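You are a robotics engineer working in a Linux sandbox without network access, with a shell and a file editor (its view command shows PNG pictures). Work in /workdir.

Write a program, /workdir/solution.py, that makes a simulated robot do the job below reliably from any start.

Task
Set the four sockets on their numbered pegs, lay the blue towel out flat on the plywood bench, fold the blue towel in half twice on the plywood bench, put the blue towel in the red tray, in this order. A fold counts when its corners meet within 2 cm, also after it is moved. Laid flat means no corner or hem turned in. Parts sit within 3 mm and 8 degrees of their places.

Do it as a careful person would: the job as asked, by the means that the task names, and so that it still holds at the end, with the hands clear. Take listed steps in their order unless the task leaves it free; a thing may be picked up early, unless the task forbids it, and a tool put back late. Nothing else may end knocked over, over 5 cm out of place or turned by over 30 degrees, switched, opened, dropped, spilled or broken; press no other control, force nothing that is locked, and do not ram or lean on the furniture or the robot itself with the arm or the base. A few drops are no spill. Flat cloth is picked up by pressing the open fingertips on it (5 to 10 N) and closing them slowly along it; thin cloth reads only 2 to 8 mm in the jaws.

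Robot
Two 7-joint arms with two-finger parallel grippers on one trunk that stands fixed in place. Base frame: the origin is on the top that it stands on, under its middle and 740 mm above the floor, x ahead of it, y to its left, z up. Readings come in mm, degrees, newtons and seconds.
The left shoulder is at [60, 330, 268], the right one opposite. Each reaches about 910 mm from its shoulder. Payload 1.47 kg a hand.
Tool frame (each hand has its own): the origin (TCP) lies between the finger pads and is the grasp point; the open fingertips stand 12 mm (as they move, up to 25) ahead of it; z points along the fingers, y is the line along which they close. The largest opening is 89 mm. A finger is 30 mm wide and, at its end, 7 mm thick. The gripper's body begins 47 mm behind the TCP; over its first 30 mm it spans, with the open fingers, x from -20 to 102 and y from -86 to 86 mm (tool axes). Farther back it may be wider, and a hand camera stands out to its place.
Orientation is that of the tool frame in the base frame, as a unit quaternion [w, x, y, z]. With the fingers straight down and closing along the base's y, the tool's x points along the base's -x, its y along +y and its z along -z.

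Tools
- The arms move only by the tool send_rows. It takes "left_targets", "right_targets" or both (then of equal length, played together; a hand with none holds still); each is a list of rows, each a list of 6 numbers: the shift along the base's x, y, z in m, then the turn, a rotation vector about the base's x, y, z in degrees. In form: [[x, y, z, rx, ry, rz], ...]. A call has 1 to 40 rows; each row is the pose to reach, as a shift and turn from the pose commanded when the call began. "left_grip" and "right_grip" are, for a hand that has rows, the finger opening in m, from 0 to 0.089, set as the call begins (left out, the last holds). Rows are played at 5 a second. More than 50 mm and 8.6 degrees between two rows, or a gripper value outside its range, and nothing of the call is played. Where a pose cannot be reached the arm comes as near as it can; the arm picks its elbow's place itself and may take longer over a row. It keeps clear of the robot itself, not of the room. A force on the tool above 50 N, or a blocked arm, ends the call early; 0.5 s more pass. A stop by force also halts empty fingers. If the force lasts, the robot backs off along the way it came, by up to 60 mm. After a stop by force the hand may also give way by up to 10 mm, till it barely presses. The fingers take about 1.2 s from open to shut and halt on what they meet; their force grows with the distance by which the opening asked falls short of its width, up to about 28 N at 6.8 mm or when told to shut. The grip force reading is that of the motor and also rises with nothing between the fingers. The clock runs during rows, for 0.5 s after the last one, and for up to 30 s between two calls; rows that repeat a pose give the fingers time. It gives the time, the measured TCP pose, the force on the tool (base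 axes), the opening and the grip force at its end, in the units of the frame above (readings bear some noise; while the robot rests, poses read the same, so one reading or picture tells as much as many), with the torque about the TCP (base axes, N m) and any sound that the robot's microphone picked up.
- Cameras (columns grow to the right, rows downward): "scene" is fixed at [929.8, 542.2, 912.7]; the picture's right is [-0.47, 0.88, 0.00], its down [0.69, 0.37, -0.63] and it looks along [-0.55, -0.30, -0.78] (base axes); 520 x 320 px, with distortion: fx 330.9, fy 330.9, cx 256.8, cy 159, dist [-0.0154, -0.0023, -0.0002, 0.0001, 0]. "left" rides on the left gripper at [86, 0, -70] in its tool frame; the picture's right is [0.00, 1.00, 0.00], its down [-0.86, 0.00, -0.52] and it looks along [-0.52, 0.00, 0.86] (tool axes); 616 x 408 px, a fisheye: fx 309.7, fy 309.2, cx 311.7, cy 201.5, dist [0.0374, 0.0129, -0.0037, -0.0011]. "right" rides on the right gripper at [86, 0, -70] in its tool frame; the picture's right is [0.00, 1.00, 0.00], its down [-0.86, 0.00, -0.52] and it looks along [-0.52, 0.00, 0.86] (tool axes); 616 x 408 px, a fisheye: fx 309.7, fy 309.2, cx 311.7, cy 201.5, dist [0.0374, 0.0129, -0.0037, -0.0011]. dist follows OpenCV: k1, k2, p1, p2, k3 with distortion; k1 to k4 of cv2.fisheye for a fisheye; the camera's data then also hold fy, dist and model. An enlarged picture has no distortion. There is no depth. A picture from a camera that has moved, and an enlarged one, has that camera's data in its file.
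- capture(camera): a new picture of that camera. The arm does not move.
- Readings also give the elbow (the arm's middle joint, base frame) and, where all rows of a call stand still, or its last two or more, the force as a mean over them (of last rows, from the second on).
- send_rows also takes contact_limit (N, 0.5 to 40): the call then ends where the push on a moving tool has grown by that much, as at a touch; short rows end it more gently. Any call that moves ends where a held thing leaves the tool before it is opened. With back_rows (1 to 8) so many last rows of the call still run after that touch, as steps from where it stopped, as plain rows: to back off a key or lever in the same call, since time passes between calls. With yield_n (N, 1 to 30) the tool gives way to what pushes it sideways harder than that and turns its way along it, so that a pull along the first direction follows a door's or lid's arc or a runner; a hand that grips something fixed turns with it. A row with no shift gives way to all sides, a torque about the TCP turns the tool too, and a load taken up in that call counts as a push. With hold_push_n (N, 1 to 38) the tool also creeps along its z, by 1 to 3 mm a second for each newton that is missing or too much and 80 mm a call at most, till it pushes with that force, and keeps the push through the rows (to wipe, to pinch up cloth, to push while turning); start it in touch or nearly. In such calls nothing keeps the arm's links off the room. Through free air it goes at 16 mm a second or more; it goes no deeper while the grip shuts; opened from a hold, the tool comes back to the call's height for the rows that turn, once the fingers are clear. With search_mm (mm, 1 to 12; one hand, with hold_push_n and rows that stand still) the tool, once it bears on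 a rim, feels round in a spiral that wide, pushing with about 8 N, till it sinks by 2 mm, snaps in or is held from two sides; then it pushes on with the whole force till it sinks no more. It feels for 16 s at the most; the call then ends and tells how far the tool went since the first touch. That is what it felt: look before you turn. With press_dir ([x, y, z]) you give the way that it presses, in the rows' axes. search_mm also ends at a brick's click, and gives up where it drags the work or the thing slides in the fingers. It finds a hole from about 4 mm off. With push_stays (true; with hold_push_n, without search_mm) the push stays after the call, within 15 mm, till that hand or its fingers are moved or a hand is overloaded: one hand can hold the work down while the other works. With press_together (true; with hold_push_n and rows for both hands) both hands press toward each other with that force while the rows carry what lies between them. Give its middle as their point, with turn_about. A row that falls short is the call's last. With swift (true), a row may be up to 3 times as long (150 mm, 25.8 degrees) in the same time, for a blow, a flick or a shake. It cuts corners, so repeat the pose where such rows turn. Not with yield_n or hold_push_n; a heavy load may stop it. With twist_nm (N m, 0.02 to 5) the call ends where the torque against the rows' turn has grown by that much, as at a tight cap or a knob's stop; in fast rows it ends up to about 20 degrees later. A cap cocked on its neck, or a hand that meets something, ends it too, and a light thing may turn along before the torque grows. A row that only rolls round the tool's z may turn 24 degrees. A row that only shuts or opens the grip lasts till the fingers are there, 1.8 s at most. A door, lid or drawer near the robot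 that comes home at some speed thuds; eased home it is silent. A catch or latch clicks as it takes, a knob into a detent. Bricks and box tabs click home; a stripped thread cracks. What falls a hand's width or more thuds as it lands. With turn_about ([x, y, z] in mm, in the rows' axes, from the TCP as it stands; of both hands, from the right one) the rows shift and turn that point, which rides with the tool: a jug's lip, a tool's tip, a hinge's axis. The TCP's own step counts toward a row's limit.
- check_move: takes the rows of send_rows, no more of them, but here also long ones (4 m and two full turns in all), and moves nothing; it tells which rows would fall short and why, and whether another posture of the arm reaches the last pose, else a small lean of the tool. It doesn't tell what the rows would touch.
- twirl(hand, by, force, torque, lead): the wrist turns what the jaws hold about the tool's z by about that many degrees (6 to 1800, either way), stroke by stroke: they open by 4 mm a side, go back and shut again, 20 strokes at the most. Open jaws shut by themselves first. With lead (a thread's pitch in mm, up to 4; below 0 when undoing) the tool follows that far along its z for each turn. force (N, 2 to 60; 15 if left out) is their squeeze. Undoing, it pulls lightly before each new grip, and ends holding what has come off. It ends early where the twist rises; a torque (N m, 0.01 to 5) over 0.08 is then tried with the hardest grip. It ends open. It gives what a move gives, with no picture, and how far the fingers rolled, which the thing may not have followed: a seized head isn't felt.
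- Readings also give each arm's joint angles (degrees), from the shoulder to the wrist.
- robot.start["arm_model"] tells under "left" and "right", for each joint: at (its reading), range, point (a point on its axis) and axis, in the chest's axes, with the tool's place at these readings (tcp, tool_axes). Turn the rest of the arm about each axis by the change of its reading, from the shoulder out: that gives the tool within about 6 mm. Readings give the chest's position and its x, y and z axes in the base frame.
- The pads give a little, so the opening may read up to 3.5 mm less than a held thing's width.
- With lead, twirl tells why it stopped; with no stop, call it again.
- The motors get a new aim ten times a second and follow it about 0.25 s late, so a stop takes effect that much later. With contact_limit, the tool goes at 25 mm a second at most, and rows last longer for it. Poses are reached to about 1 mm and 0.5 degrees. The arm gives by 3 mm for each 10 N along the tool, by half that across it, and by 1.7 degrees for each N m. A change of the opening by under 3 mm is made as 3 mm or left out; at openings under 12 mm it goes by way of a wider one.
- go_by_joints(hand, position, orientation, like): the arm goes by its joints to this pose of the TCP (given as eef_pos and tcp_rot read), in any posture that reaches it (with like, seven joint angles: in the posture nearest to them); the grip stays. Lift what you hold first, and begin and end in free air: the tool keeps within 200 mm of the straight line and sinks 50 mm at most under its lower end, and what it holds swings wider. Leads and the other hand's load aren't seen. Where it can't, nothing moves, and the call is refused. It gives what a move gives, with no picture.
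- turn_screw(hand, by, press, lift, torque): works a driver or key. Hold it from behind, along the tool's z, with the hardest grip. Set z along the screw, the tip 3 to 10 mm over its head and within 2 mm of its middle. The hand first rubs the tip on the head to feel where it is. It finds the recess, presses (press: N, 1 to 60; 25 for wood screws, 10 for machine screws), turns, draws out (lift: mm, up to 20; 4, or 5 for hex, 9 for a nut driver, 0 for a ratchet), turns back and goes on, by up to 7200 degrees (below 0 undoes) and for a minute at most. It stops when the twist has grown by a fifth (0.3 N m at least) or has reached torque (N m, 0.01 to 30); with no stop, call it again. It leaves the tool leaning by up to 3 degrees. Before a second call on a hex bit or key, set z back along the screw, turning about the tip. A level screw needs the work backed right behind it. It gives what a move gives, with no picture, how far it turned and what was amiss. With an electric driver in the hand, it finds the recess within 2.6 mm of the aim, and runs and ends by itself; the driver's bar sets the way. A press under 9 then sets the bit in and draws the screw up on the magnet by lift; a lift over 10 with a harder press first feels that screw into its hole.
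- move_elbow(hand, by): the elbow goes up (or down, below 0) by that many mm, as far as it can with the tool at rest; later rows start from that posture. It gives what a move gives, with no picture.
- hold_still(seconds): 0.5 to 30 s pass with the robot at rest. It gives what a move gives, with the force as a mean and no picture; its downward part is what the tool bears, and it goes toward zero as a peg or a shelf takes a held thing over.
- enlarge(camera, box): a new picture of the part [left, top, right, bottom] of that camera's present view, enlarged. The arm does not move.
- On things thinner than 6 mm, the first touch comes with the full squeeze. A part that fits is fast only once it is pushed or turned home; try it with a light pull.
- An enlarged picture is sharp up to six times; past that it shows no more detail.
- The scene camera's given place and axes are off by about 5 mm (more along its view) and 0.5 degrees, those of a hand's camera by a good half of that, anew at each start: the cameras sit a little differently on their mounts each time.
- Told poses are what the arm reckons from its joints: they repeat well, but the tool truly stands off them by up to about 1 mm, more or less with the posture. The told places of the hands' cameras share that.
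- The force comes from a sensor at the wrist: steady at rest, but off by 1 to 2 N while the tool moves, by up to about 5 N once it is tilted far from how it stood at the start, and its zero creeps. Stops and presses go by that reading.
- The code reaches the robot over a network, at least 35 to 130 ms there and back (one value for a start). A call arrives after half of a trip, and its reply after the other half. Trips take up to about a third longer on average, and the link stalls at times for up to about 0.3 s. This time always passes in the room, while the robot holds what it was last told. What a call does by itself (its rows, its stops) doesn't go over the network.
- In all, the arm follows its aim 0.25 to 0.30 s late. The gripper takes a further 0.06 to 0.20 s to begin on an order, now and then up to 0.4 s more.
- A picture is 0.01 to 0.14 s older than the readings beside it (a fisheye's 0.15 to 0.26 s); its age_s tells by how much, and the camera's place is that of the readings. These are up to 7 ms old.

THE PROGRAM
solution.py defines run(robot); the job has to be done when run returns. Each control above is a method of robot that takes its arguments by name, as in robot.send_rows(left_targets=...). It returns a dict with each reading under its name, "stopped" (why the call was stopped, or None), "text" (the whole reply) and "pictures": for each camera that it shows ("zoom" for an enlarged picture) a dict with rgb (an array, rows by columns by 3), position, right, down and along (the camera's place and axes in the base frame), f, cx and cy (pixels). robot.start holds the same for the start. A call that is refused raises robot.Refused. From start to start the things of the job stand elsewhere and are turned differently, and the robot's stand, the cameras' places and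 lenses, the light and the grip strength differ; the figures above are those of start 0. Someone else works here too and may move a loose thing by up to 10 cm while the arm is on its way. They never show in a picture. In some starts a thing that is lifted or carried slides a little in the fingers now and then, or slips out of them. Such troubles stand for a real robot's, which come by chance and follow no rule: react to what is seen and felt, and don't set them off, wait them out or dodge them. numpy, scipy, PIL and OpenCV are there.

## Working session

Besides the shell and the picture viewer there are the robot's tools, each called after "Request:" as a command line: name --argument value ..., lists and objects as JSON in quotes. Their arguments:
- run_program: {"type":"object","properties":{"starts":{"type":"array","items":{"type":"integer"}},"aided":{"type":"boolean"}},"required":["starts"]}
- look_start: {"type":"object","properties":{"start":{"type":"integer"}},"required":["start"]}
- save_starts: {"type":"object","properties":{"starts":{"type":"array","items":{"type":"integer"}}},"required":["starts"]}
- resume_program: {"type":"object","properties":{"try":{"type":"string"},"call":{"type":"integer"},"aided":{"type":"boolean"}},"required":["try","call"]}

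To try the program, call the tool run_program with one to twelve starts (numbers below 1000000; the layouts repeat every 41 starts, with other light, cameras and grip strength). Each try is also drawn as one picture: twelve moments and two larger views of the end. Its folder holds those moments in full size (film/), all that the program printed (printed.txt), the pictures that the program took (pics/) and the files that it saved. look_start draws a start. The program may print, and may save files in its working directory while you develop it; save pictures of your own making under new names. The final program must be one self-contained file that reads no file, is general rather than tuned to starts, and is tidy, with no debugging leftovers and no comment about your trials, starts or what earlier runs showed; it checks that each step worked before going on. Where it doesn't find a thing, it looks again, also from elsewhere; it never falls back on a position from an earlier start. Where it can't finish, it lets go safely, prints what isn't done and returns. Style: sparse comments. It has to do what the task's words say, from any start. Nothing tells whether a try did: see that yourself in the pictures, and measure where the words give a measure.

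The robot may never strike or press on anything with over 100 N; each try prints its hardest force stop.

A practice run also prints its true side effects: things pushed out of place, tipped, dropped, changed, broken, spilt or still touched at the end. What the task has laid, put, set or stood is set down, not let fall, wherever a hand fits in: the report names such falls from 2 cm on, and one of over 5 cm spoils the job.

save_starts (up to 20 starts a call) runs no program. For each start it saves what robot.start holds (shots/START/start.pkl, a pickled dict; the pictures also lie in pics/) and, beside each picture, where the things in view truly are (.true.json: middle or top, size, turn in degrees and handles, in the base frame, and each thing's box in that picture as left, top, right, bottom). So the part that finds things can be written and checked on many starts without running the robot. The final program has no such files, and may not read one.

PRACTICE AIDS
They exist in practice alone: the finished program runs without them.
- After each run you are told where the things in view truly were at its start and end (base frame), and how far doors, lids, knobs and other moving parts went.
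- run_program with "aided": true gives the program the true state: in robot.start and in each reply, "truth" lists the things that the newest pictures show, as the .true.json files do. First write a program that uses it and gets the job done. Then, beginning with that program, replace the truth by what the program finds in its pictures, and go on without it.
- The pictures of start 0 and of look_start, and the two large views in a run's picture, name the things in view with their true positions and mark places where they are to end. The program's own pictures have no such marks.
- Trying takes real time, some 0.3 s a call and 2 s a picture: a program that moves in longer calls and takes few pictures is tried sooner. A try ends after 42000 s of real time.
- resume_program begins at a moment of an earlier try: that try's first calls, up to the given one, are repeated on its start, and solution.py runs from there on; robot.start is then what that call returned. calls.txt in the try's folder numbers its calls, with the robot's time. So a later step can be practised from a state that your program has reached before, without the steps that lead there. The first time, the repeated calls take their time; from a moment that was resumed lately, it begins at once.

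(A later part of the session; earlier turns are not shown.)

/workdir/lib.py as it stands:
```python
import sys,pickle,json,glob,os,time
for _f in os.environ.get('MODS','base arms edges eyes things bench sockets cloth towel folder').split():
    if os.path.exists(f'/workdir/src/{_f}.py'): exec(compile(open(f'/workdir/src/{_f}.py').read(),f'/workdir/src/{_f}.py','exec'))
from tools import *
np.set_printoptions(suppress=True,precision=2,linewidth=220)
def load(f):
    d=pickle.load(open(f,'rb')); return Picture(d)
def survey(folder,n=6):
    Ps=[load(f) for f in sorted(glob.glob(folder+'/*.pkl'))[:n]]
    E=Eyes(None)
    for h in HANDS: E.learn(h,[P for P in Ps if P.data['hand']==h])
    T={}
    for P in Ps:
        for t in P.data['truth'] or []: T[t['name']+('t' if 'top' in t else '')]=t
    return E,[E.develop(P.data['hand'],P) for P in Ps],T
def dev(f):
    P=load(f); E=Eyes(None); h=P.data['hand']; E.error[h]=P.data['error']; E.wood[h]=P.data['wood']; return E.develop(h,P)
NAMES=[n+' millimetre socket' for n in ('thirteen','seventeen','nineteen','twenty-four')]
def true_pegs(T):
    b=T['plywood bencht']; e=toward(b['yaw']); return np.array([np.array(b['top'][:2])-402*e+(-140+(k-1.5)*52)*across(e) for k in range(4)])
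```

```bash
cd /workdir && for s in 211 212 213 222 218 235; do echo "== $s"; grep -E "STEP|TROUBLE|HALT|Land|BIAS" runs/134_start$s/log.txt | cut -c1-200 | head -70; done
```

```text
== 211
   HALT stopped in row 2 (right hand): the force on the tool changed by as much as was asked; the commanded pose now lies on the row's line, as far along as t  {'contact_limit': 12} r t 44.8 [ 211.8 -
   HALT stopped in row 2 (right hand): the force on the tool changed by as much as was asked; the commanded pose now lies on the row's line, as far along as t  {'contact_limit': 12} r t 67.3 [ 317.1 -
   HALT stopped in row 2 (right hand): the force on the tool changed by as much as was asked; the commanded pose now lies on the row's line, as far along as t  {'contact_limit': 12} r t 89.1 [ 264.1 -
   HALT stopped in row 2 (right hand): the force on the tool changed by as much as was asked; the commanded pose now lies on the row's line, as far along as t  {'contact_limit': 12} r t 109.6 [ 369.8 
[112.8 #19] STEP sockets done
   BIAS 0 -120
[163.5 #28] STEP gather
[163.5 #28] STEP catch
   HALT stopped in row 5 (right hand): the held thing left the tool; the commanded pose is now the measured one   r t 166.4 [297.5  -2.1 334.1] [30.  5. 26.] F [-0.5 -0.5 -0.4] w 0.9 0.1 q [ 66 -34 -1
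[166.4 #28] TROUBLE in catch: a move was cut short: stopped in row 5 (right hand): the held thing left the tool; the commanded pose is now the measured one
[166.4 #28] TROUBLE in gather: a move was cut short: stopped in row 5 (right hand): the held thing left the tool; the commanded pose is now the measured one
   BIAS 0 -61
[182.2 #30] STEP gather
[182.2 #30] STEP catch
[300.3 #51] TROUBLE in catch: no corner was caught
[300.3 #51] TROUBLE in gather: no corner was caught
   BIAS 0 -21
[326.8 #53] STEP gather
[326.8 #53] STEP catch
[389.6 #59] STEP catch
[462.4 #69] STEP catch
[506.5 #73] STEP catch
[550.0 #76 cpu1.1] lay  -> Land([ 460. -100.] 90 n [ 1. -0.])
[550.0 #76] STEP take_peak
[557.5 #77] STEP catch
[619.0 #83 cpu0.7] lay  -> Land([ 460. -100.] 90 n [ 1. -0.])
[619.0 #83] STEP take_peak
   HALT stopped in row 2 (left hand): the force on the tool changed by as much as was asked; the commanded pose now lies on the row's line, as far along as th  {'contact_limit': 4} l t 640.5 [312.   -
   HALT stopped in row 1 (right hand): the force on the tool changed by as much as was asked; the commanded pose now lies on the row's line, as far along as t  {'contact_limit': 2.2} l t 649.2 [308.5 
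   HALT stopped in row 1 (right hand): the force on the tool changed by as much as was asked; the commanded pose now lies on the row's line, as far along as t  {'contact_limit': 2.2} r t 649.2 [ 463. 
[660.9 #85 cpu0.5] lay  -> Land([220.   0.] 90 n [-1.  0.])
[660.9 #85] STEP unpinch
   HALT stopped in row 1 (left hand): the force on the tool changed by as much as was asked; the commanded pose now lies on the row's line, as far along as th  {'contact_limit': 4} l t 663.9 [209.7 19
   HALT stopped in row 1 (right hand): the force on the tool changed by as much as was asked; the commanded pose now lies on the row's line, as far along as t  {'contact_limit': 4} r t 664.9 [ 211.  -
   BIAS -1.0 -9
[679.0 #86] STEP flatten
   HALT stopped in row 2 (right hand): the force on the tool changed by as much as was asked; the commanded pose now lies on the row's line, as far along as t  {'contact_limit': 4} r t 687.6 [ 221.8 -
   BIAS -1.0 -14
[700.4 #88] STEP smooth
   HALT stopped in row 2 (left hand): the force on the tool changed by as much as was asked; the commanded pose now lies on the row's line, as far along as th  {'contact_limit': 4} l t 716.4 [211.6 19
   HALT stopped in row 2 (right hand): the force on the tool changed by as much as was asked; the commanded pose now lies on the row's line, as far along as t  {'contact_limit': 4} r t 718.0 [ 428.1 -
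   BIAS -1.0 16
[736.9 #91] STEP fold
   HALT stopped in row 2 (left hand): the force on the tool changed by as much as was asked; the commanded pose now lies on the row's line, as far along as th  {'contact_limit': 4} l t 751.2 [450.6   
   HALT stopped in row 2 (right hand): the force on the tool changed by as much as was asked; the commanded pose now lies on the row's line, as far along as t  {'contact_limit': 4} r t 753.6 [193.8   
   HALT stopped in row 1 (left hand): the force on the tool changed by as much as was asked; the commanded pose now lies on the row's line, as far along as th  {'contact_limit': 2.2} l t 763.1 [454.3 
   HALT stopped in row 1 (left hand): the force on the tool changed by as much as was asked; the commanded pose now lies on the row's line, as far along as th  {'contact_limit': 2.2} r t 763.1 [189.6 
TROUBLE end late
== 212
   HALT stopped in row 21 (left hand): the held thing left the tool; the commanded pose is now the measured one   l t 50.9 [120.3 -16.8  72.6] [-5. -6. -6.] F [-0.1 -0.1  0. ] w 0.0 12.6 q [ 60  -8  1
   HALT stopped in row 2 (right hand): the force on the tool changed by as much as was asked; the commanded pose now lies on the row's line, as far along as t  {'contact_limit': 12} r t 106.8 [ 150.7 
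   HALT stopped in row 2 (right hand): the force on the tool changed by as much as was asked; the commanded pose now lies on the row's line, as far along as t  {'contact_limit': 12} r t 128.0 [ 77.3 -
   HALT stopped in row 8 (right hand): the held thing left the tool; the commanded pose is now the measured one   r t 144.0 [126.1 -66.6  85.1] [107.   3. -11.] F [-0.2  0.1 -0.2] w 0.0 19.0 q [ 32 -2
   HALT stopped in row 2 (right hand): the force on the tool changed by as much as was asked; the commanded pose now lies on the row's line, as far along as t  {'contact_limit': 12} r t 210.6 [ 187.6 
   HALT stopped in row 2 (right hand): the force on the tool changed by as much as was asked; the commanded pose now lies on the row's line, as far along as t  {'contact_limit': 12} r t 231.8 [ 114.3 
[235.3 #28] STEP sockets done
   BIAS 0 -109
[275.2 #37] STEP gather
[275.2 #37] STEP catch
[306.9 #40] STEP catch
[352.3 #43 cpu1.1] lay  -> Land([280. 140.] 80 n [-1.   0.2])
[352.3 #43] STEP take_peak
[359.6 #44] STEP catch
[423.4 #50 cpu1.1] lay  -> Land([280. 140.] 80 n [-1.   0.2])
[423.4 #50] STEP take_peak
[430.6 #51] STEP catch
[476.9 #54 cpu1.3] lay  -> Land([280. 140.] 80 n [-1.   0.2])
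[476.9 #54] STEP take_peak
   HALT stopped in row 2 (right hand): the force on the tool changed by as much as was asked; the commanded pose now lies on the row's line, as far along as t  {'contact_limit': 4} r t 498.9 [392.1  1
   HALT stopped in row 1 (right hand): the force on the tool changed by as much as was asked; the commanded pose now lies on the row's line, as far along as t  {'contact_limit': 2.2} l t 510.2 [322.4 
   HALT stopped in row 1 (right hand): the force on the tool changed by as much as was asked; the commanded pose now lies on the row's line, as far along as t  {'contact_limit': 2.2} r t 510.2 [394.2 
[521.0 #56 cpu1.2] lay  -> Land([440.  20.] 50 n [ 0.8 -0.6])
[521.0 #56] STEP unpinch
   HALT stopped in row 1 (left hand): the force on the tool changed by as much as was asked; the commanded pose now lies on the row's line, as far along as th  {'contact_limit': 4} l t 523.8 [580.4 16
   HALT stopped in row 1 (right hand): the force on the tool changed by as much as was asked; the commanded pose now lies on the row's line, as far along as t  {'contact_limit': 4} r t 524.9 [ 319.8 -
   BIAS -1.0 -27
[535.9 #57] STEP flatten
   HALT stopped in row 2 (right hand): the force on the tool changed by as much as was asked; the commanded pose now lies on the row's line, as far along as t  {'contact_limit': 4} r t 548.7 [ 326.6 -
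   BIAS -1.0 -11
[564.0 #59] STEP smooth
   HALT stopped in row 2 (left hand): the force on the tool changed by as much as was asked; the commanded pose now lies on the row's line, as far along as th  {'contact_limit': 4} l t 576.0 [382.4 26
   HALT stopped in row 2 (right hand): the force on the tool changed by as much as was asked; the commanded pose now lies on the row's line, as far along as t  {'contact_limit': 4} r t 577.6 [ 335.9 -
   BIAS -1.0 12
[593.6 #62] STEP fold
   HALT stopped in row 2 (left hand): the force on the tool changed by as much as was asked; the commanded pose now lies on the row's line, as far along as th  {'contact_limit': 4} l t 614.1 [252.6 12
   HALT stopped in row 2 (right hand): the force on the tool changed by as much as was asked; the commanded pose now lies on the row's line, as far along as t  {'contact_limit': 4} r t 617.3 [462.3 -2
   BIAS -1.0 -7
[704.1 #67] STEP gather
[704.1 #67] STEP catch
   HALT stopped in row 8 (right hand): the held thing left the tool; the commanded pose is now the measured one   r t 707.5 [293.2 -31.4 458.9] [61.  9. 53.] F [2.1 0.  1.8] w 0.0 0.1 q [  6 -50  15 1
[707.5 #67] TROUBLE in catch: a move was cut short: stopped in row 8 (right hand): the held thing left the tool; the commanded pose is now the measured one
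[707.5 #67] TROUBLE in gather: a move was cut short: stopped in row 8 (right hand): the held thing left the tool; the commanded pose is now the measured one
   BIAS -1.0 -6
   HALT stopped in row 2 (left hand): the force on the tool changed by as much as was asked; the commanded pose now lies on the row's line, as far along as th  {'contact_limit': 4} l t 737.2 [320.  -3
[742.4 #69] STEP gather
[742.4 #69] STEP catch
[775.6 #72] STEP catch
[822.0 #75 cpu1.3] lay  -> Land([280. 140.] 80 n [-1.   0.2])
[822.0 #75] STEP take_peak
[835.2 #76] STEP catch
[896.5 #82 cpu0.6] lay  -> Land([280. 140.] 80 n [-1.   0.2])
[896.5 #82] STEP take_peak
[903.5 #83] STEP catch
[963.3 #89 cpu0.9] lay  -> Land([280. 140.] 80 n [-1.   0.2])
[963.3 #89] STEP take_peak
   HALT stopped in row 2 (right hand): the force on the tool changed by as much as was asked; the commanded pose now lies on the row's line, as far along as t  {'contact_limit': 4} r t 985.5 [436.7  1
   HALT stopped in row 1 (right hand): the force on the tool changed by as much as was asked; the commanded pose now lies on the row's line, as far along as t  {'contact_limit': 2.2} l t 996.2 [322.9 
   HALT stopped in row 1 (right hand): the force on the tool changed by as much as was asked; the commanded pose now lies on the row's line, as far along as t  {'contact_limit': 2.2} r t 996.2 [437.1 
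[1007.1 #91 cpu0.9] lay  -> Land([440.  20.] 50 n [ 0.8 -0.6])
[1007.1 #91] STEP unpinch
   HALT stopped in row 1 (left hand): the force on the tool changed by as much as was asked; the commanded pose now lies on the row's line, as far along as th  {'contact_limit': 4} l t 1009.9 [575.8 1
   HALT stopped in row 1 (right hand): the force on the tool changed by as much as was asked; the commanded pose now lies on the row's line, as far along as t  {'contact_limit': 4} r t 1011.1 [ 325.8 
TROUBLE end late
== 213
   HALT stopped in row 2 (right hand): the force on the tool changed by as much as was asked; the commanded pose now lies on the row's line, as far along as t  {'contact_limit': 12} r t 53.6 [ 114.  -
   HALT stopped in row 2 (right hand): the force on the tool changed by as much as was asked; the commanded pose now lies on the row's line, as far along as t  {'contact_limit': 12} r t 76.3 [ 187.5 -
   HALT stopped in row 2 (right hand): the force on the tool changed by as much as was asked; the commanded pose now lies on the row's line, as far along as t  {'contact_limit': 12} r t 100.0 [ 77.9 -
   HALT stopped in row 2 (right hand): the force on the tool changed by as much as was asked; the commanded pose now lies on the row's line, as far along as t  {'contact_limit': 12} r t 122.8 [ 150.9 
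[126.0 #19] STEP sockets done
   BIAS 0 -62
[169.6 #28] STEP gather
[169.6 #28] STEP catch
[218.9 #33] STEP catch
[265.5 #36 cpu1.2] lay  -> Land([300. 160.] 80 n [-1.   0.2])
[265.5 #36] STEP take_peak
[273.2 #37] STEP catch
[323.9 #40 cpu0.8] lay  -> Land([300. 160.] 80 n [-1.   0.2])
[323.9 #40] STEP take_peak
   HALT stopped in row 2 (left hand): the force on the tool changed by as much as was asked; the commanded pose now lies on the row's line, as far along as th  {'contact_limit': 4} l t 340.6 [451.1 23
   HALT stopped in row 1 (left hand): the force on the tool changed by as much as was asked; the commanded pose now lies on the row's line, as far along as th  {'contact_limit': 2.2} l t 350.6 [455.6 
   HALT stopped in row 1 (left hand): the force on the tool changed by as much as was asked; the commanded pose now lies on the row's line, as far along as th  {'contact_limit': 2.2} r t 350.6 [252.1 
   HALT stopped in row 1 (right hand): the force on the tool changed by as much as was asked; the commanded pose now lies on the row's line, as far along as t  {'contact_limit': 2.2} l t 351.7 [456.4 
   HALT stopped in row 1 (right hand): the force on the tool changed by as much as was asked; the commanded pose now lies on the row's line, as far along as t  {'contact_limit': 2.2} r t 351.7 [ 250.5
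[364.4 #42 cpu1.1] lay  -> Land([440. 220.] 130 n [0.8 0.6])
[364.4 #42] STEP unpinch
   HALT stopped in row 1 (left hand): the force on the tool changed by as much as was asked; the commanded pose now lies on the row's line, as far along as th  {'contact_limit': 4} l t 367.2 [324.5 37
   HALT stopped in row 1 (right hand): the force on the tool changed by as much as was asked; the commanded pose now lies on the row's line, as far along as t  {'contact_limit': 4} r t 368.4 [575.3  7
   BIAS 1.0 70
   HALT stopped in row 2 (right hand): the force on the tool changed by as much as was asked; the commanded pose now lies on the row's line, as far along as t  {'contact_limit': 4} r t 391.6 [352.9  7
[396.3 #44] STEP gather
[396.3 #44] STEP catch
[443.2 #50] STEP catch
[490.3 #53 cpu1.1] lay  -> Land([300. 160.] 80 n [-1.   0.2])
[490.3 #53] STEP take_peak
   HALT stopped in row 2 (left hand): the force on the tool changed by as much as was asked; the commanded pose now lies on the row's line, as far along as th  {'contact_limit': 4} l t 507.5 [426.9 20
   HALT stopped in row 2 (left hand): the force on the tool changed by as much as was asked; the commanded pose now lies on the row's line, as far along as th  {'contact_limit': 2.2} l t 519.0 [446.  
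   HALT stopped in row 2 (left hand): the force on the tool changed by as much as was asked; the commanded pose now lies on the row's line, as far along as th  {'contact_limit': 2.2} r t 519.0 [ 238.9
[531.8 #55 cpu0.9] lay  -> Land([440. 220.] 130 n [0.8 0.6])
[531.8 #55] STEP unpinch
   HALT stopped in row 1 (left hand): the force on the tool changed by as much as was asked; the commanded pose now lies on the row's line, as far along as th  {'contact_limit': 4} l t 534.7 [325.1 37
   HALT stopped in row 1 (right hand): the force on the tool changed by as much as was asked; the commanded pose now lies on the row's line, as far along as t  {'contact_limit': 4} r t 535.8 [575.1  7
   BIAS 1.0 2
[547.0 #56] STEP spread
   HALT stopped in row 2 (left hand): the force on the tool changed by as much as was asked; the commanded pose now lies on the row's line, as far along as th  {'contact_limit': 4} l t 563.4 [172.2 23
< truncated lines 156-182 >
...TEP smooth
   HALT stopped in row 2 (left hand): the force on the tool changed by as much as was asked; the commanded pose now lies on the row's line, as far along as th  {'contact_limit': 4} l t 730.3 [552.7 15
   HALT stopped in row 2 (right hand): the force on the tool changed by as much as was asked; the commanded pose now lies on the row's line, as far along as t  {'contact_limit': 4} r t 731.9 [144.5  1
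   BIAS 1.0 -31
== 222
   HALT stopped in row 2 (right hand): the force on the tool changed by as much as was asked; the commanded pose now lies on the row's line, as far along as t  {'contact_limit': 12} r t 41.4 [ 263.9 -
   HALT stopped in row 2 (right hand): the force on the tool changed by as much as was asked; the commanded pose now lies on the row's line, as far along as t  {'contact_limit': 12} r t 64.5 [ 318.  -
   HALT stopped in row 2 (right hand): the force on the tool changed by as much as was asked; the commanded pose now lies on the row's line, as far along as t  {'contact_limit': 12} r t 87.0 [ 215.1 -
   HALT stopped in row 3 (right hand): it sank and bears again, or is held from two sides; the commanded pose is now the measured one  {'hold_push_n': 14, 'search_mm': 4, 'press_dir': [0, 0, -1]} r t 
   HALT stopped in row 2 (right hand): the force on the tool changed by as much as was asked; the commanded pose now lies on the row's line, as far along as t  {'contact_limit': 12} r t 98.9 [ 208.7 -
   HALT stopped in row 3 (right hand): the arm was blocked (arm near the robot's body); the commanded pose is now the measured one  {'hold_push_n': 14, 'search_mm': 4, 'press_dir': [0, 0, -1]} r t 101
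   HALT stopped in row 2 (right hand): the force on the tool changed by as much as was asked; the commanded pose now lies on the row's line, as far along as t  {'contact_limit': 12} r t 121.9 [ 368.6 
[125.5 #20] STEP sockets done
   BIAS 0 -99
[175.1 #29] STEP gather
[175.1 #29] STEP catch
[211.0 #32] STEP catch
[248.2 #35] STEP catch
[298.1 #41 cpu1.0] lay  -> Land([460.  80.] 90 n [ 1. -0.])
[298.1 #41] STEP take_peak
[306.1 #42] STEP catch
[365.3 #48 cpu1.1] lay  -> Land([460.  80.] 90 n [ 1. -0.])
[365.3 #48] STEP take_peak
[372.4 #49] STEP catch
[419.1 #52 cpu0.7] lay  -> Land([460.  80.] 90 n [ 1. -0.])
[419.1 #52] STEP take_peak
[429.7 #53] STEP catch
[475.5 #56 cpu0.7] lay  -> Land([460.  80.] 90 n [ 1. -0.])
[475.5 #56] STEP take_peak
[485.9 #57] STEP catch
[532.3 #60 cpu1.2] lay  -> Land([460.  80.] 90 n [ 1. -0.])
[532.3 #60] STEP take_peak
[542.8 #61] STEP catch
[587.9 #64 cpu0.9] lay  -> Land([460.  40.] 90 n [ 1. -0.])
[587.9 #64] STEP take_peak
[598.6 #65] TROUBLE in gather: no corner lies open
[598.6 #65] STEP gather
[598.6 #65] STEP catch
[644.1 #68 cpu1.0] lay  -> Land([460.  40.] 90 n [ 1. -0.])
[644.1 #68] STEP take_peak
[654.9 #69] STEP catch
[716.2 #75 cpu0.7] lay  -> Land([460.  80.] 90 n [ 1. -0.])
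[716.2 #75] STEP take_peak
[727.3 #76] STEP catch
[775.0 #79 cpu0.8] lay  -> Land([460.  80.] 90 n [ 1. -0.])
[775.0 #79] STEP take_peak
[786.3 #80] STEP catch
[848.3 #86 cpu0.9] lay  -> Land([460.  80.] 90 n [ 1. -0.])
[848.3 #86] STEP take_peak
[860.0 #87] STEP catch
[904.6 #90 cpu0.7] lay  -> Land([460.  80.] 90 n [ 1. -0.])
[904.6 #90] STEP take_peak
[916.0 #91] STEP catch
[963.4 #94 cpu0.7] lay  -> Land([460.  40.] 90 n [ 1. -0.])
[963.4 #94] STEP take_peak
[973.6 #95] TROUBLE in gather: no corner lies open
[973.6 #95] STEP gather
[973.6 #95] STEP catch
[1018.5 #98 cpu0.7] lay  -> Land([460.  40.] 90 n [ 1. -0.])
[1018.5 #98] STEP take_peak
[1028.4 #99] STEP catch
[1075.2 #102 cpu1.1] lay  -> Land([460.  40.] 90 n [ 1. -0.])
[1075.2 #102] STEP take_peak
[1086.6 #103] STEP catch
[1158.7 #112 cpu1.0] lay  -> Land([460.  40.] 90 n [ 1. -0.])
[1158.7 #112] STEP take_peak
[1168.8 #113] STEP catch
[1214.0 #116 cpu0.6] lay  -> Land([460.  80.] 90 n [ 1. -0.])
[1214.0 #116] STEP take_peak
   HALT stopped in row 2 (right hand): the force on the tool changed by as much as was asked; the commanded pose now lies on the row's line, as far along as t  {'contact_limit': 4} r t 1235.7 [345.5 -
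   HALT stopped in row 1 (left hand): the force on the tool changed by as much as was asked; the commanded pose now lies on the row's line, as far along as th  {'contact_limit': 2.2} l t 1244.9 [461.9
   HALT stopped in row 1 (left hand): the force on the tool changed by as much as was asked; the commanded pose now lies on the row's line, as far along as th  {'contact_limit': 2.2} r t 1244.9 [342.7
   HALT stopped in row 8 (right hand): the held thing left the tool; the commanded pose is now the measured one   l t 1248.0 [547.5 253.6 308.2] [100.  -0.  -0.] F [1.1 0.4 0.7] w 2.0 27.7 q [-96 -30 
   HALT stopped in row 8 (right hand): the held thing left the tool; the commanded pose is now the measured one   r t 1248.0 [ 501.8 -143.2  308.5] [124.  -0.  -0.] F [ 0.  -0.5 -0.3] w 0.0 21.1 q [-6
[1248.0 #118] TROUBLE in gather: a move was cut short: stopped in row 8 (right hand): the held thing left the tool; the commanded pose is now the measured one
== 218
   HALT stopped in row 2 (right hand): the force on the tool changed by as much as was asked; the commanded pose now lies on the row's line, as far along as t  {'contact_limit': 12} r t 53.9 [ 212.4 -
   HALT stopped in row 2 (right hand): the force on the tool changed by as much as was asked; the commanded pose now lies on the row's line, as far along as t  {'contact_limit': 12} r t 74.3 [ 369.6 -
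   HALT stopped in row 2 (right hand): the force on the tool changed by as much as was asked; the commanded pose now lies on the row's line, as far along as t  {'contact_limit': 12} r t 96.3 [ 264.1 -
   HALT stopped in row 2 (right hand): the force on the tool changed by as much as was asked; the commanded pose now lies on the row's line, as far along as t  {'contact_limit': 12} r t 126.8 [ 317.1 
[130.6 #22] STEP sockets done
   BIAS 0 108
[181.4 #31] STEP gather
[181.4 #31] STEP catch
[211.8 #34] STEP catch
[272.4 #40 cpu0.8] lay  -> Land([460. 140.] 90 n [ 1. -0.])
[272.4 #40] STEP take_peak
   HALT stopped in row 2 (right hand): the force on the tool changed by as much as was asked; the commanded pose now lies on the row's line, as far along as t  {'contact_limit': 4} r t 294.4 [312.2  3
   HALT stopped in row 1 (left hand): the force on the tool changed by as much as was asked; the commanded pose now lies on the row's line, as far along as th  {'contact_limit': 2.2} l t 304.8 [463.1 
   HALT stopped in row 1 (left hand): the force on the tool changed by as much as was asked; the commanded pose now lies on the row's line, as far along as th  {'contact_limit': 2.2} r t 304.8 [308.7 
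[318.0 #42 cpu0.9] lay  -> Land([220.   0.] 90 n [-1.  0.])
[318.0 #42] STEP unpinch
   HALT stopped in row 1 (left hand): the force on the tool changed by as much as was asked; the commanded pose now lies on the row's line, as far along as th  {'contact_limit': 4} l t 321.5 [209.6 19
   HALT stopped in row 1 (right hand): the force on the tool changed by as much as was asked; the commanded pose now lies on the row's line, as far along as t  {'contact_limit': 4} r t 322.6 [ 212.  -
   BIAS 1.0 22
[337.2 #43] STEP flatten
   HALT stopped in row 2 (left hand): the force on the tool changed by as much as was asked; the commanded pose now lies on the row's line, as far along as th  {'contact_limit': 4} l t 352.3 [217.4 17
   BIAS 1.0 26
[365.2 #45] STEP smooth
   HALT stopped in row 2 (left hand): the force on the tool changed by as much as was asked; the commanded pose now lies on the row's line, as far along as th  {'contact_limit': 4} l t 382.6 [431.8 16
   HALT stopped in row 2 (right hand): the force on the tool changed by as much as was asked; the commanded pose now lies on the row's line, as far along as t  {'contact_limit': 4} r t 384.2 [ 213.2 -
   BIAS 1.0 -32
[403.3 #48] STEP smooth
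   HALT stopped in row 2 (left hand): the force on the tool changed by as much as was asked; the commanded pose now lies on the row's line, as far along as th  {'contact_limit': 4} l t 415.4 [225.5 17
   HALT stopped in row 2 (right hand): the force on the tool changed by as much as was asked; the commanded pose now lies on the row's line, as far along as t  {'contact_limit': 4} r t 417.0 [ 413.2 -
   BIAS 1.0 7
[433.7 #51] STEP fold
   HALT stopped in row 2 (left hand): the force on the tool changed by as much as was asked; the commanded pose now lies on the row's line, as far along as th  {'contact_limit': 4} l t 448.7 [188.8  -
   HALT stopped in row 2 (right hand): the force on the tool changed by as much as was asked; the commanded pose now lies on the row's line, as far along as t  {'contact_limit': 4} r t 451.1 [446.2 -1
   HALT stopped in row 1 (left hand): the force on the tool changed by as much as was asked; the commanded pose now lies on the row's line, as far along as th  {'contact_limit': 2.2} l t 464.2 [182.2 
   HALT stopped in row 1 (left hand): the force on the tool changed by as much as was asked; the commanded pose now lies on the row's line, as far along as th  {'contact_limit': 2.2} r t 464.2 [452.6 
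   BIAS 1.0 1
[524.6 #55] STEP stow
   HALT stopped in row 2 (left hand): the force on the tool changed by as much as was asked; the commanded pose now lies on the row's line, as far along as th  {'contact_limit': 4} l t 547.2 [359.4 12
   BIAS 1.0 0
STEP DONE
== 235
   HALT stopped in row 30 (right hand): the held thing left the tool; the commanded pose is now the measured one   r t 42.2 [ 353.3 -271.8   71.5] [ -0. -12.   0.] F [-0.1  0.2 -0.2] w 0.0 22.4 q [ 11
   HALT stopped in row 2 (right hand): the force on the tool changed by as much as was asked; the commanded pose now lies on the row's line, as far along as t  {'contact_limit': 12} r t 65.1 [ 315.1 -
   HALT stopped in row 2 (right hand): the force on the tool changed by as much as was asked; the commanded pose now lies on the row's line, as far along as t  {'contact_limit': 12} r t 89.3 [ 263.1 -
   HALT stopped in row 2 (right hand): the force on the tool changed by as much as was asked; the commanded pose now lies on the row's line, as far along as t  {'contact_limit': 12} r t 112.4 [ 211.4 
   HALT stopped in row 1 (right hand): the force on the tool changed by as much as was asked; the commanded pose now lies on the row's line, as far along as t  {'contact_limit': 3} r t 139.1 [ 423.7 -
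   HALT stopped in row 2 (right hand): the force on the tool changed by as much as was asked; the commanded pose now lies on the row's line, as far along as t  {'contact_limit': 12} r t 161.7 [ 367.8 
[165.2 #22] STEP sockets done
   BIAS 0 112
[214.8 #31] STEP gather
[214.8 #31] STEP catch
[262.7 #37] STEP catch
[307.0 #40 cpu1.0] lay  -> Land([460. -20.] 90 n [ 1. -0.])
[307.0 #40] STEP take_peak
[317.4 #41] STEP catch
[363.8 #44 cpu0.9] lay  -> Land([460. -20.] 90 n [ 1. -0.])
[363.8 #44] STEP take_peak
   HALT stopped in row 2 (left hand): the force on the tool changed by as much as was asked; the commanded pose now lies on the row's line, as far along as th  {'contact_limit': 4} l t 384.7 [337.7  8
   HALT stopped in row 1 (left hand): the force on the tool changed by as much as was asked; the commanded pose now lies on the row's line, as far along as th  {'contact_limit': 2.2} l t 394.8 [333.7 
   HALT stopped in row 1 (left hand): the force on the tool changed by as much as was asked; the commanded pose now lies on the row's line, as far along as th  {'contact_limit': 2.2} r t 394.8 [ 462.9
[406.4 #46 cpu0.7] lay  -> Land([220.   0.] 90 n [-1.  0.])
[406.4 #46] STEP unpinch
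   HALT stopped in row 1 (left hand): the force on the tool changed by as much as was asked; the commanded pose now lies on the row's line, as far along as th  {'contact_limit': 4} l t 409.8 [210.  19
   HALT stopped in row 1 (right hand): the force on the tool changed by as much as was asked; the commanded pose now lies on the row's line, as far along as t  {'contact_limit': 4} r t 410.9 [ 209.9 -
   BIAS -1.0 -29
[426.6 #47] STEP flatten
   HALT stopped in row 2 (right hand): the force on the tool changed by as much as was asked; the commanded pose now lies on the row's line, as far along as t  {'contact_limit': 4} r t 442.0 [ 216.9 -
   BIAS -1.0 -29
[455.1 #49] STEP smooth
   HALT stopped in row 2 (left hand): the force on the tool changed by as much as was asked; the commanded pose now lies on the row's line, as far along as th  {'contact_limit': 4} l t 471.9 [213.1 18
   HALT stopped in row 2 (right hand): the force on the tool changed by as much as was asked; the commanded pose now lies on the row's line, as far along as t  {'contact_limit': 4} r t 473.5 [ 427.1 -
   BIAS -1.0 35
[494.4 #52] STEP smooth
   HALT stopped in row 2 (left hand): the force on the tool changed by as much as was asked; the commanded pose now lies on the row's line, as far along as th  {'contact_limit': 4} l t 509.2 [417.9 18
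   HALT stopped in row 2 (right hand): the force on the tool changed by as much as was asked; the commanded pose now lies on the row's line, as far along as t  {'contact_limit': 4} r t 510.9 [ 228.2 -
   BIAS -1.0 -1
[530.2 #55] STEP fold
   HALT stopped in row 2 (left hand): the force on the tool changed by as much as was asked; the commanded pose now lies on the row's line, as far along as th  {'contact_limit': 4} l t 543.4 [456.3   
   HALT stopped in row 2 (right hand): the force on the tool changed by as much as was asked; the commanded pose now lies on the row's line, as far along as t  {'contact_limit': 4} r t 545.9 [198.1   
   HALT stopped in row 1 (left hand): the force on the tool changed by as much as was asked; the commanded pose now lies on the row's line, as far along as th  {'contact_limit': 2.2} l t 557.3 [462.7 
   HALT stopped in row 1 (left hand): the force on the tool changed by as much as was asked; the commanded pose now lies on the row's line, as far along as th  {'contact_limit': 2.2} r t 557.3 [191.  
   HALT left hand out of reach, approached as far as the arm can   l t 609.4 [ 234.3 -140.4   89.4] [-115.    0.   -0.] F [-0.3 -0.3  0.6] w 30.4 0.2 q [ 32  21  39 120 -19  45 -31] ez 526.1
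   HALT left hand out of reach, approached as far as the arm can   l t 615.5 [ 234.6 -140.3  143.7] [-115.    0.   -0.] F [0.  0.1 0.5] w 30.4 0.0 q [ 29  15  43 117 -13  52 -36] ez 540.9
   HALT left hand out of reach, approached as far as the arm can   l t 616.3 [ 234.6 -140.2  143.4] [-115.    0.   -0.] F [0.  0.2 0.6] w 30.4 0.0 q [ 29  15  43 117 -13  52 -36] ez 540.9
   HALT left hand out of reach, approached as far as the arm can   l t 618.6 [ 254.6 -118.   170.9] [-115.    0.   -0.] F [-0.2  0.1  0.5] w 30.4 0.1 q [ 25   9  43 118  -8  55 -42] ez 550.9
   BIAS -1.0 -4
[633.2 #59] STEP stow
   HALT stopped in row 2 (left hand): the force on the tool changed by as much as was asked; the commanded pose now lies on the row's line, as far along as th  {'contact_limit': 4} l t 657.0 [ 354.4 -
   BIAS -1.0 0
STEP DONE
```

```bash
cd /workdir && sed -n 300,390p src/towel.py; cat looks.py | head -40
```

```text
        if not halt or "reach" in halt:
            raise Trouble("the fingers met nothing")

    def pluck(self, hand, p):
        """Takes a fold that stands up. Tells whether there was one."""
        self.arms.move(hand, raised(p, 22))
        self.arms.grip(hand, 0)
        return self.arms.width(hand) > HELD

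    def pinch(self, poses):
        """Where layers may lie on each other, a light press takes only the top one."""
        arms, layered = self.arms, any(self.holding[hand].opening == PLUCK for hand in poses)
        for opening, press in zip((PINCH, PINCH + 8), (3, 7) if layered else (7, 10)):
            if not poses:
                break
            for hand, p in poses.items():
                arms.move(hand, raised(p, 16), grip=opening)
                self.touch(hand, p)
            for width, rows in ((opening, 3), (6, 2)):
                arms.grip(list(poses), width, rows=rows, hold_push_n=press, press_dir=[0, 0, -1])
            # Under the full press the jaws may leave out their last step with its squeeze.
            arms.send({hand: [raised(arms.aim[hand], 1.8)] for hand in poses}, {hand: 0 for hand in poses})
            poses = {hand: p for hand, p in poses.items() if arms.width(hand) < HELD}

    def stroke(self, options, pull):
        """At one corner or two, the inner finger pins the cloth while the outer one wipes over the tip. Then both pull outward."""
        def outward(by, deeper):
            return {hand: [shifted(arms.aim[hand], -by * toward(spot.inward)) - np.r_[swing(p[4:]).apply(deeper * UP), 0, 0, 0]]
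                    for hand, (p, spot) in grips.items()}

        arms, grips = self.arms, self.reach(options)
        opening, = {spot.opening for _, spot in grips.values()}
        poses = {hand: raised(p, fingertip(opening) - 24) for hand, p in self.corrected(grips).items()}
        arms.follow({hand: [raised(p, 18)] for hand, p in poses.items()})
        for hand, p in poses.items():
            self.touch(hand, p)
        arms.send(outward(0, 1.8))
        for wider in (8, 8, 7, 7):
            opening += wider
            arms.send(outward(wider / 2, fingertip(opening - wider) - fingertip(opening)), dict.fromkeys(grips, opening))
        arms.attempt(outward(pull, 0), speed=25)
        arms.attempt(outward(0, -70))

    def slide(self, spot, goal, turn):
        """Presses the open fingertips on the packet, whose layers then move as one."""
        def way(p):
            return [pose(turned(p[:2] - spot.xy, s * turn) + spot.xy + s * (goal - spot.xy), p[2], p[3] + s * turn,
                         turned(p[4:], s * turn)) for s in (0.25, 0.5, 0.75, 1)]

        arms = self.arms
        (hand, (p, _)), = self.reach((cost + self.worst(hand, way(p)), {hand: (p, spot)})
                                     for hand in HANDS for cost, p in self.pinches(hand, spot)).items()
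        by = spot.update(self.glance(hand)) - spot.xy
        p, spot.xy = raised(shifted(p, by), fingertip(PUSH) - 24), spot.xy + by
        arms.move(hand, raised(p, 22))
        self.touch(hand, p)
        arms.attempt({hand: way(arms.aim[hand])}, speed=70, hold_push_n=4, press_dir=[0, 0, -1])
        arms.withdraw(hand, 80)

    def line(self):
        """Middle, heading and length of the line from the right fingertips to the left."""
        a, b = (tips_of(self.arms.aim[hand])[:2] for hand in HANDS)
        return (a + b) / 2, 90 + wrap(heading(a - b) - 90), dist(a, b)

    def abreast(self, stations, turns):
        """Way points of both hands; a station is a line's middle, heading, length and height."""
        return {hand: [self.aloft(hand, middle + self.worker.side(hand) * span / 2 * toward(angle), z, angle + turns[hand])
                       for middle, angle, span, z in stations] for hand in HANDS}

    def turns(self):
        return {hand: self.arms.aim[hand][3] - self.line()[1] for hand in HANDS}

    def hoist(self, z, longest):
        """Lifts what both hands hold and pulls it taut."""
        arms, turns = self.arms, self.turns()
        middle, angle, span = self.line()
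        for share in (0, 0.3, 0.6, 1):
            stations = [(middle + share * u ** 2 * (self.centre - middle), angle, span - 4, u * z) for u in (1 / 3, 2 / 3, 1)]
            taut = self.abreast([(stations[-1][0], angle, longest, z)], turns)
            ways = self.abreast(stations, turns)
            if arms.possible({hand: ways[hand] + taut[hand] for hand in HANDS}):
                break
        else:
            raise Trouble("the towel cannot be lifted there")
        arms.follow(ways, speed=130)
        for hand in HANDS:
            arms.lift_elbow(hand)
        self.tauten(longest)

    def tauten(self, longest):
        arms, (middle, angle, _) = self.arms, self.line()
import sys,re,os
from lib import *
# looks.py run... : top-down rectified views at every LOOK
ims=[];lab=[]
for d in sys.argv[2:]:
    d,_,sel=d.partition(':'); d=d if d.startswith('runs') else 'runs/'+d.replace('_','_start')
    for n in (sel.split(',') if sel else re.findall(r'#(\d+)\] LOOK',open(d+'/log.txt').read())):
        P=dev(glob.glob(f'{d}/{int(n):03d}_*.pkl')[0]); t=[t for t in P.data['truth'] or [] if 'towel' in t['name']]
        m=np.argwhere(clothy(P)[:240]&(P.light[:240,:,2]>70))[:,::-1]
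        c=np.array(t[0]['centre'])[:2] if t else P.on_plane(np.median(m,0),0)[:2]
        H=float(os.environ.get('H',310)); G=Grid(c,H,H/248); im=bgr(P.sample(G.points(2),P.rgb))
        if os.environ.get('K'):
            m=P.sample(G.points(2),clothy(P).astype(np.uint8))>0; g=im.astype(np.float32).sum(2); g/=np.median(g[m]); im//=2; im[m]=np.clip((g[m]-0.7)/0.5*255,0,255)[:,None]
        for k,q in enumerate(t[0]['own_corners'] if t else []):
            u=G.cells(q).round().astype(int); cv2.circle(im,tuple(u.tolist()),3,(0,255,255),1)
        im=np.ascontiguousarray(im[::-1])
        for k,q in enumerate(t[0]['own_corners'] if t else []):
            u=G.cells(q).round().astype(int); cv2.putText(im,str(k),(int(u[0])+6,int(im.shape[0]-u[1])),0,0.6,(0,255,255),1)
        ims.append(im); lab.append(d.split('_start')[1]+' #'+n)
cols=int(sys.argv[1]); mont(ims,'tmp/m.png',cols,min(400,1600//cols),lab)
```

```bash
cd /workdir && H=300 python3 looks.py 4 134_222:41,48,52,56,60,64,68,75,79,86,90,94,98,102,112,116; cat tmp/cy.py | head -30; python3 tmp/hg.py 134 | cut -c1-220
```

```text
import sys,re,glob,numpy as np
def C(l): return np.array(eval(re.search(r'(\[\[.*\]\])',l)[1]),float)
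N=np.linalg.norm
R=[]
for d in sorted(sum((glob.glob(f'runs/{a}_*') for a in sys.argv[1:]),[])):
    L=open(d+'/log.txt').read().split('\n'); on=False; catch=False
    for i,l in enumerate(L):
        m=re.search(r'Land\(\[(.*?)\] (\d+) n \[(.*?)\]',l)
        if m: n=np.array(m[3].split(),float)
        if 'TAIL [[' in l: T=C(l); g=re.search(r'd[\d.]+ \[(.*?)\]',L[i-1]); g=g and float(g[1].split()[0])
        m=re.search(r"': 0\}  (\w) t [\d.]+ \[(.*?)\] \[(.*?)\]",l)
        if m and catch: yaw=float(m[3].split()[0]); s=1 if m[1]=='l' else -1
        if re.search('STEP (catch|gather)',l):
            catch=True
            if on: R[-1].append('miss')
            on=False
        if 'STEP take_peak' in l: 
            on=True; catch=False; v=T[1]-T[0]
            R.append(['B' if n[0]>0 else 'A', d[5:].replace('start','').ljust(8),'L' if s>0 else 'R','yaw %3.0f'%(yaw*s),'pl %3.0f'%((g*s-yaw*s+90)%180-90),'short@ %4.0f'%((np.degrees(np.arctan2(v[1],v[0]))*s+180)%360-180),'rel %4.0f'%((np.degrees(np.arctan2(v[1],v[0]))*s-yaw*s+180)%360-180),'r%3.0f'%N(v[:2])])
        if 'PEEK T' in l and on:
            c=C(l); k=int(c[:,2].argmax()); R[-1].append('long %3.0f short %3.0f'%((c[k]-c[k^1])[:2]@n,(c[k]-c[3-k])[:2]@n))
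        if 'HANG T' in l and on:
            h=C(l); k=int(h[:,2].argmax()); z=(h[3-k]-h[k])[2]; R[-1].append(('GOOD' if z<-265 else 'TWIST')+' %.0f'%z); on=False
for r in sorted(R,key=lambda r:(r[0],float(r[6][4:]))): print(*r)
L 134_205  #37 80-  50 c 2 taut 394 | under   36   36 -222 | peak  425   -0  -43 | far  451    3 -262 | yaw  -21 f 6.3
L 134_206  #49 90-  50 c 2 taut 420 | under   26  -23 -281 | peak  436   -0  -56 | far  467  -48 -277 | yaw  -25 f 0.6
R 134_208  #50 90- 130 c 0 taut 398 | under    6  -12 -240 | peak  421    0  -51 | far  448  -56 -269 | yaw   21 f 1.3
L 134_209  #47 80-  50 c 0 taut 402 | under    3  -38 -214 | peak  430    0  -28 | far  448  -49 -251 | yaw  -25 f 6.3
R 134_210  #67 90- 130 c 0 taut 399 | under   14    8 -217 | peak  429    0  -43 | far  447    4 -263 | yaw   21 f 2.1
R 134_211  #86 90+  90 c 1 taut 397 | under    7   32 -208 | peak  414    0  -46 | far  416  -29 -298 | yaw  -23 f 2.1
L 134_212  #57 80-  50 c 2 taut 415 | under   32  -10 -288 | peak  438    0  -53 | far  471  -53 -270 | yaw  -20 f 1.4
R 134_213  #43 80- 130 c 0 taut 402 | under   44  -26 -194 | peak  428    0  -52 | far  420  -15 -273 | yaw   21 f 6.6
R 134_213  #56 80- 130 c 3 taut 400 | under  -21   28 -195 | peak  408    0  -24 | far  422  -19 -262 | yaw   21 f 5.2
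R 134_214  #41 90- 130 c 0 taut 397 | under    3   -7 -228 | peak  425   -0  -50 | far  453  -38 -260 | yaw   27 f 2.4
L 134_218  #43 90+  90 c 2 taut 402 | under    7   -6 -227 | peak  429   -0  -39 | far  447  -58 -261 | yaw   22 f 2.0
R 134_235  #47 90+  90 c 0 taut 398 | under   17   12 -231 | peak  421   -0  -46 | far  447  -64 -266 | yaw  -18 f 2.6
```

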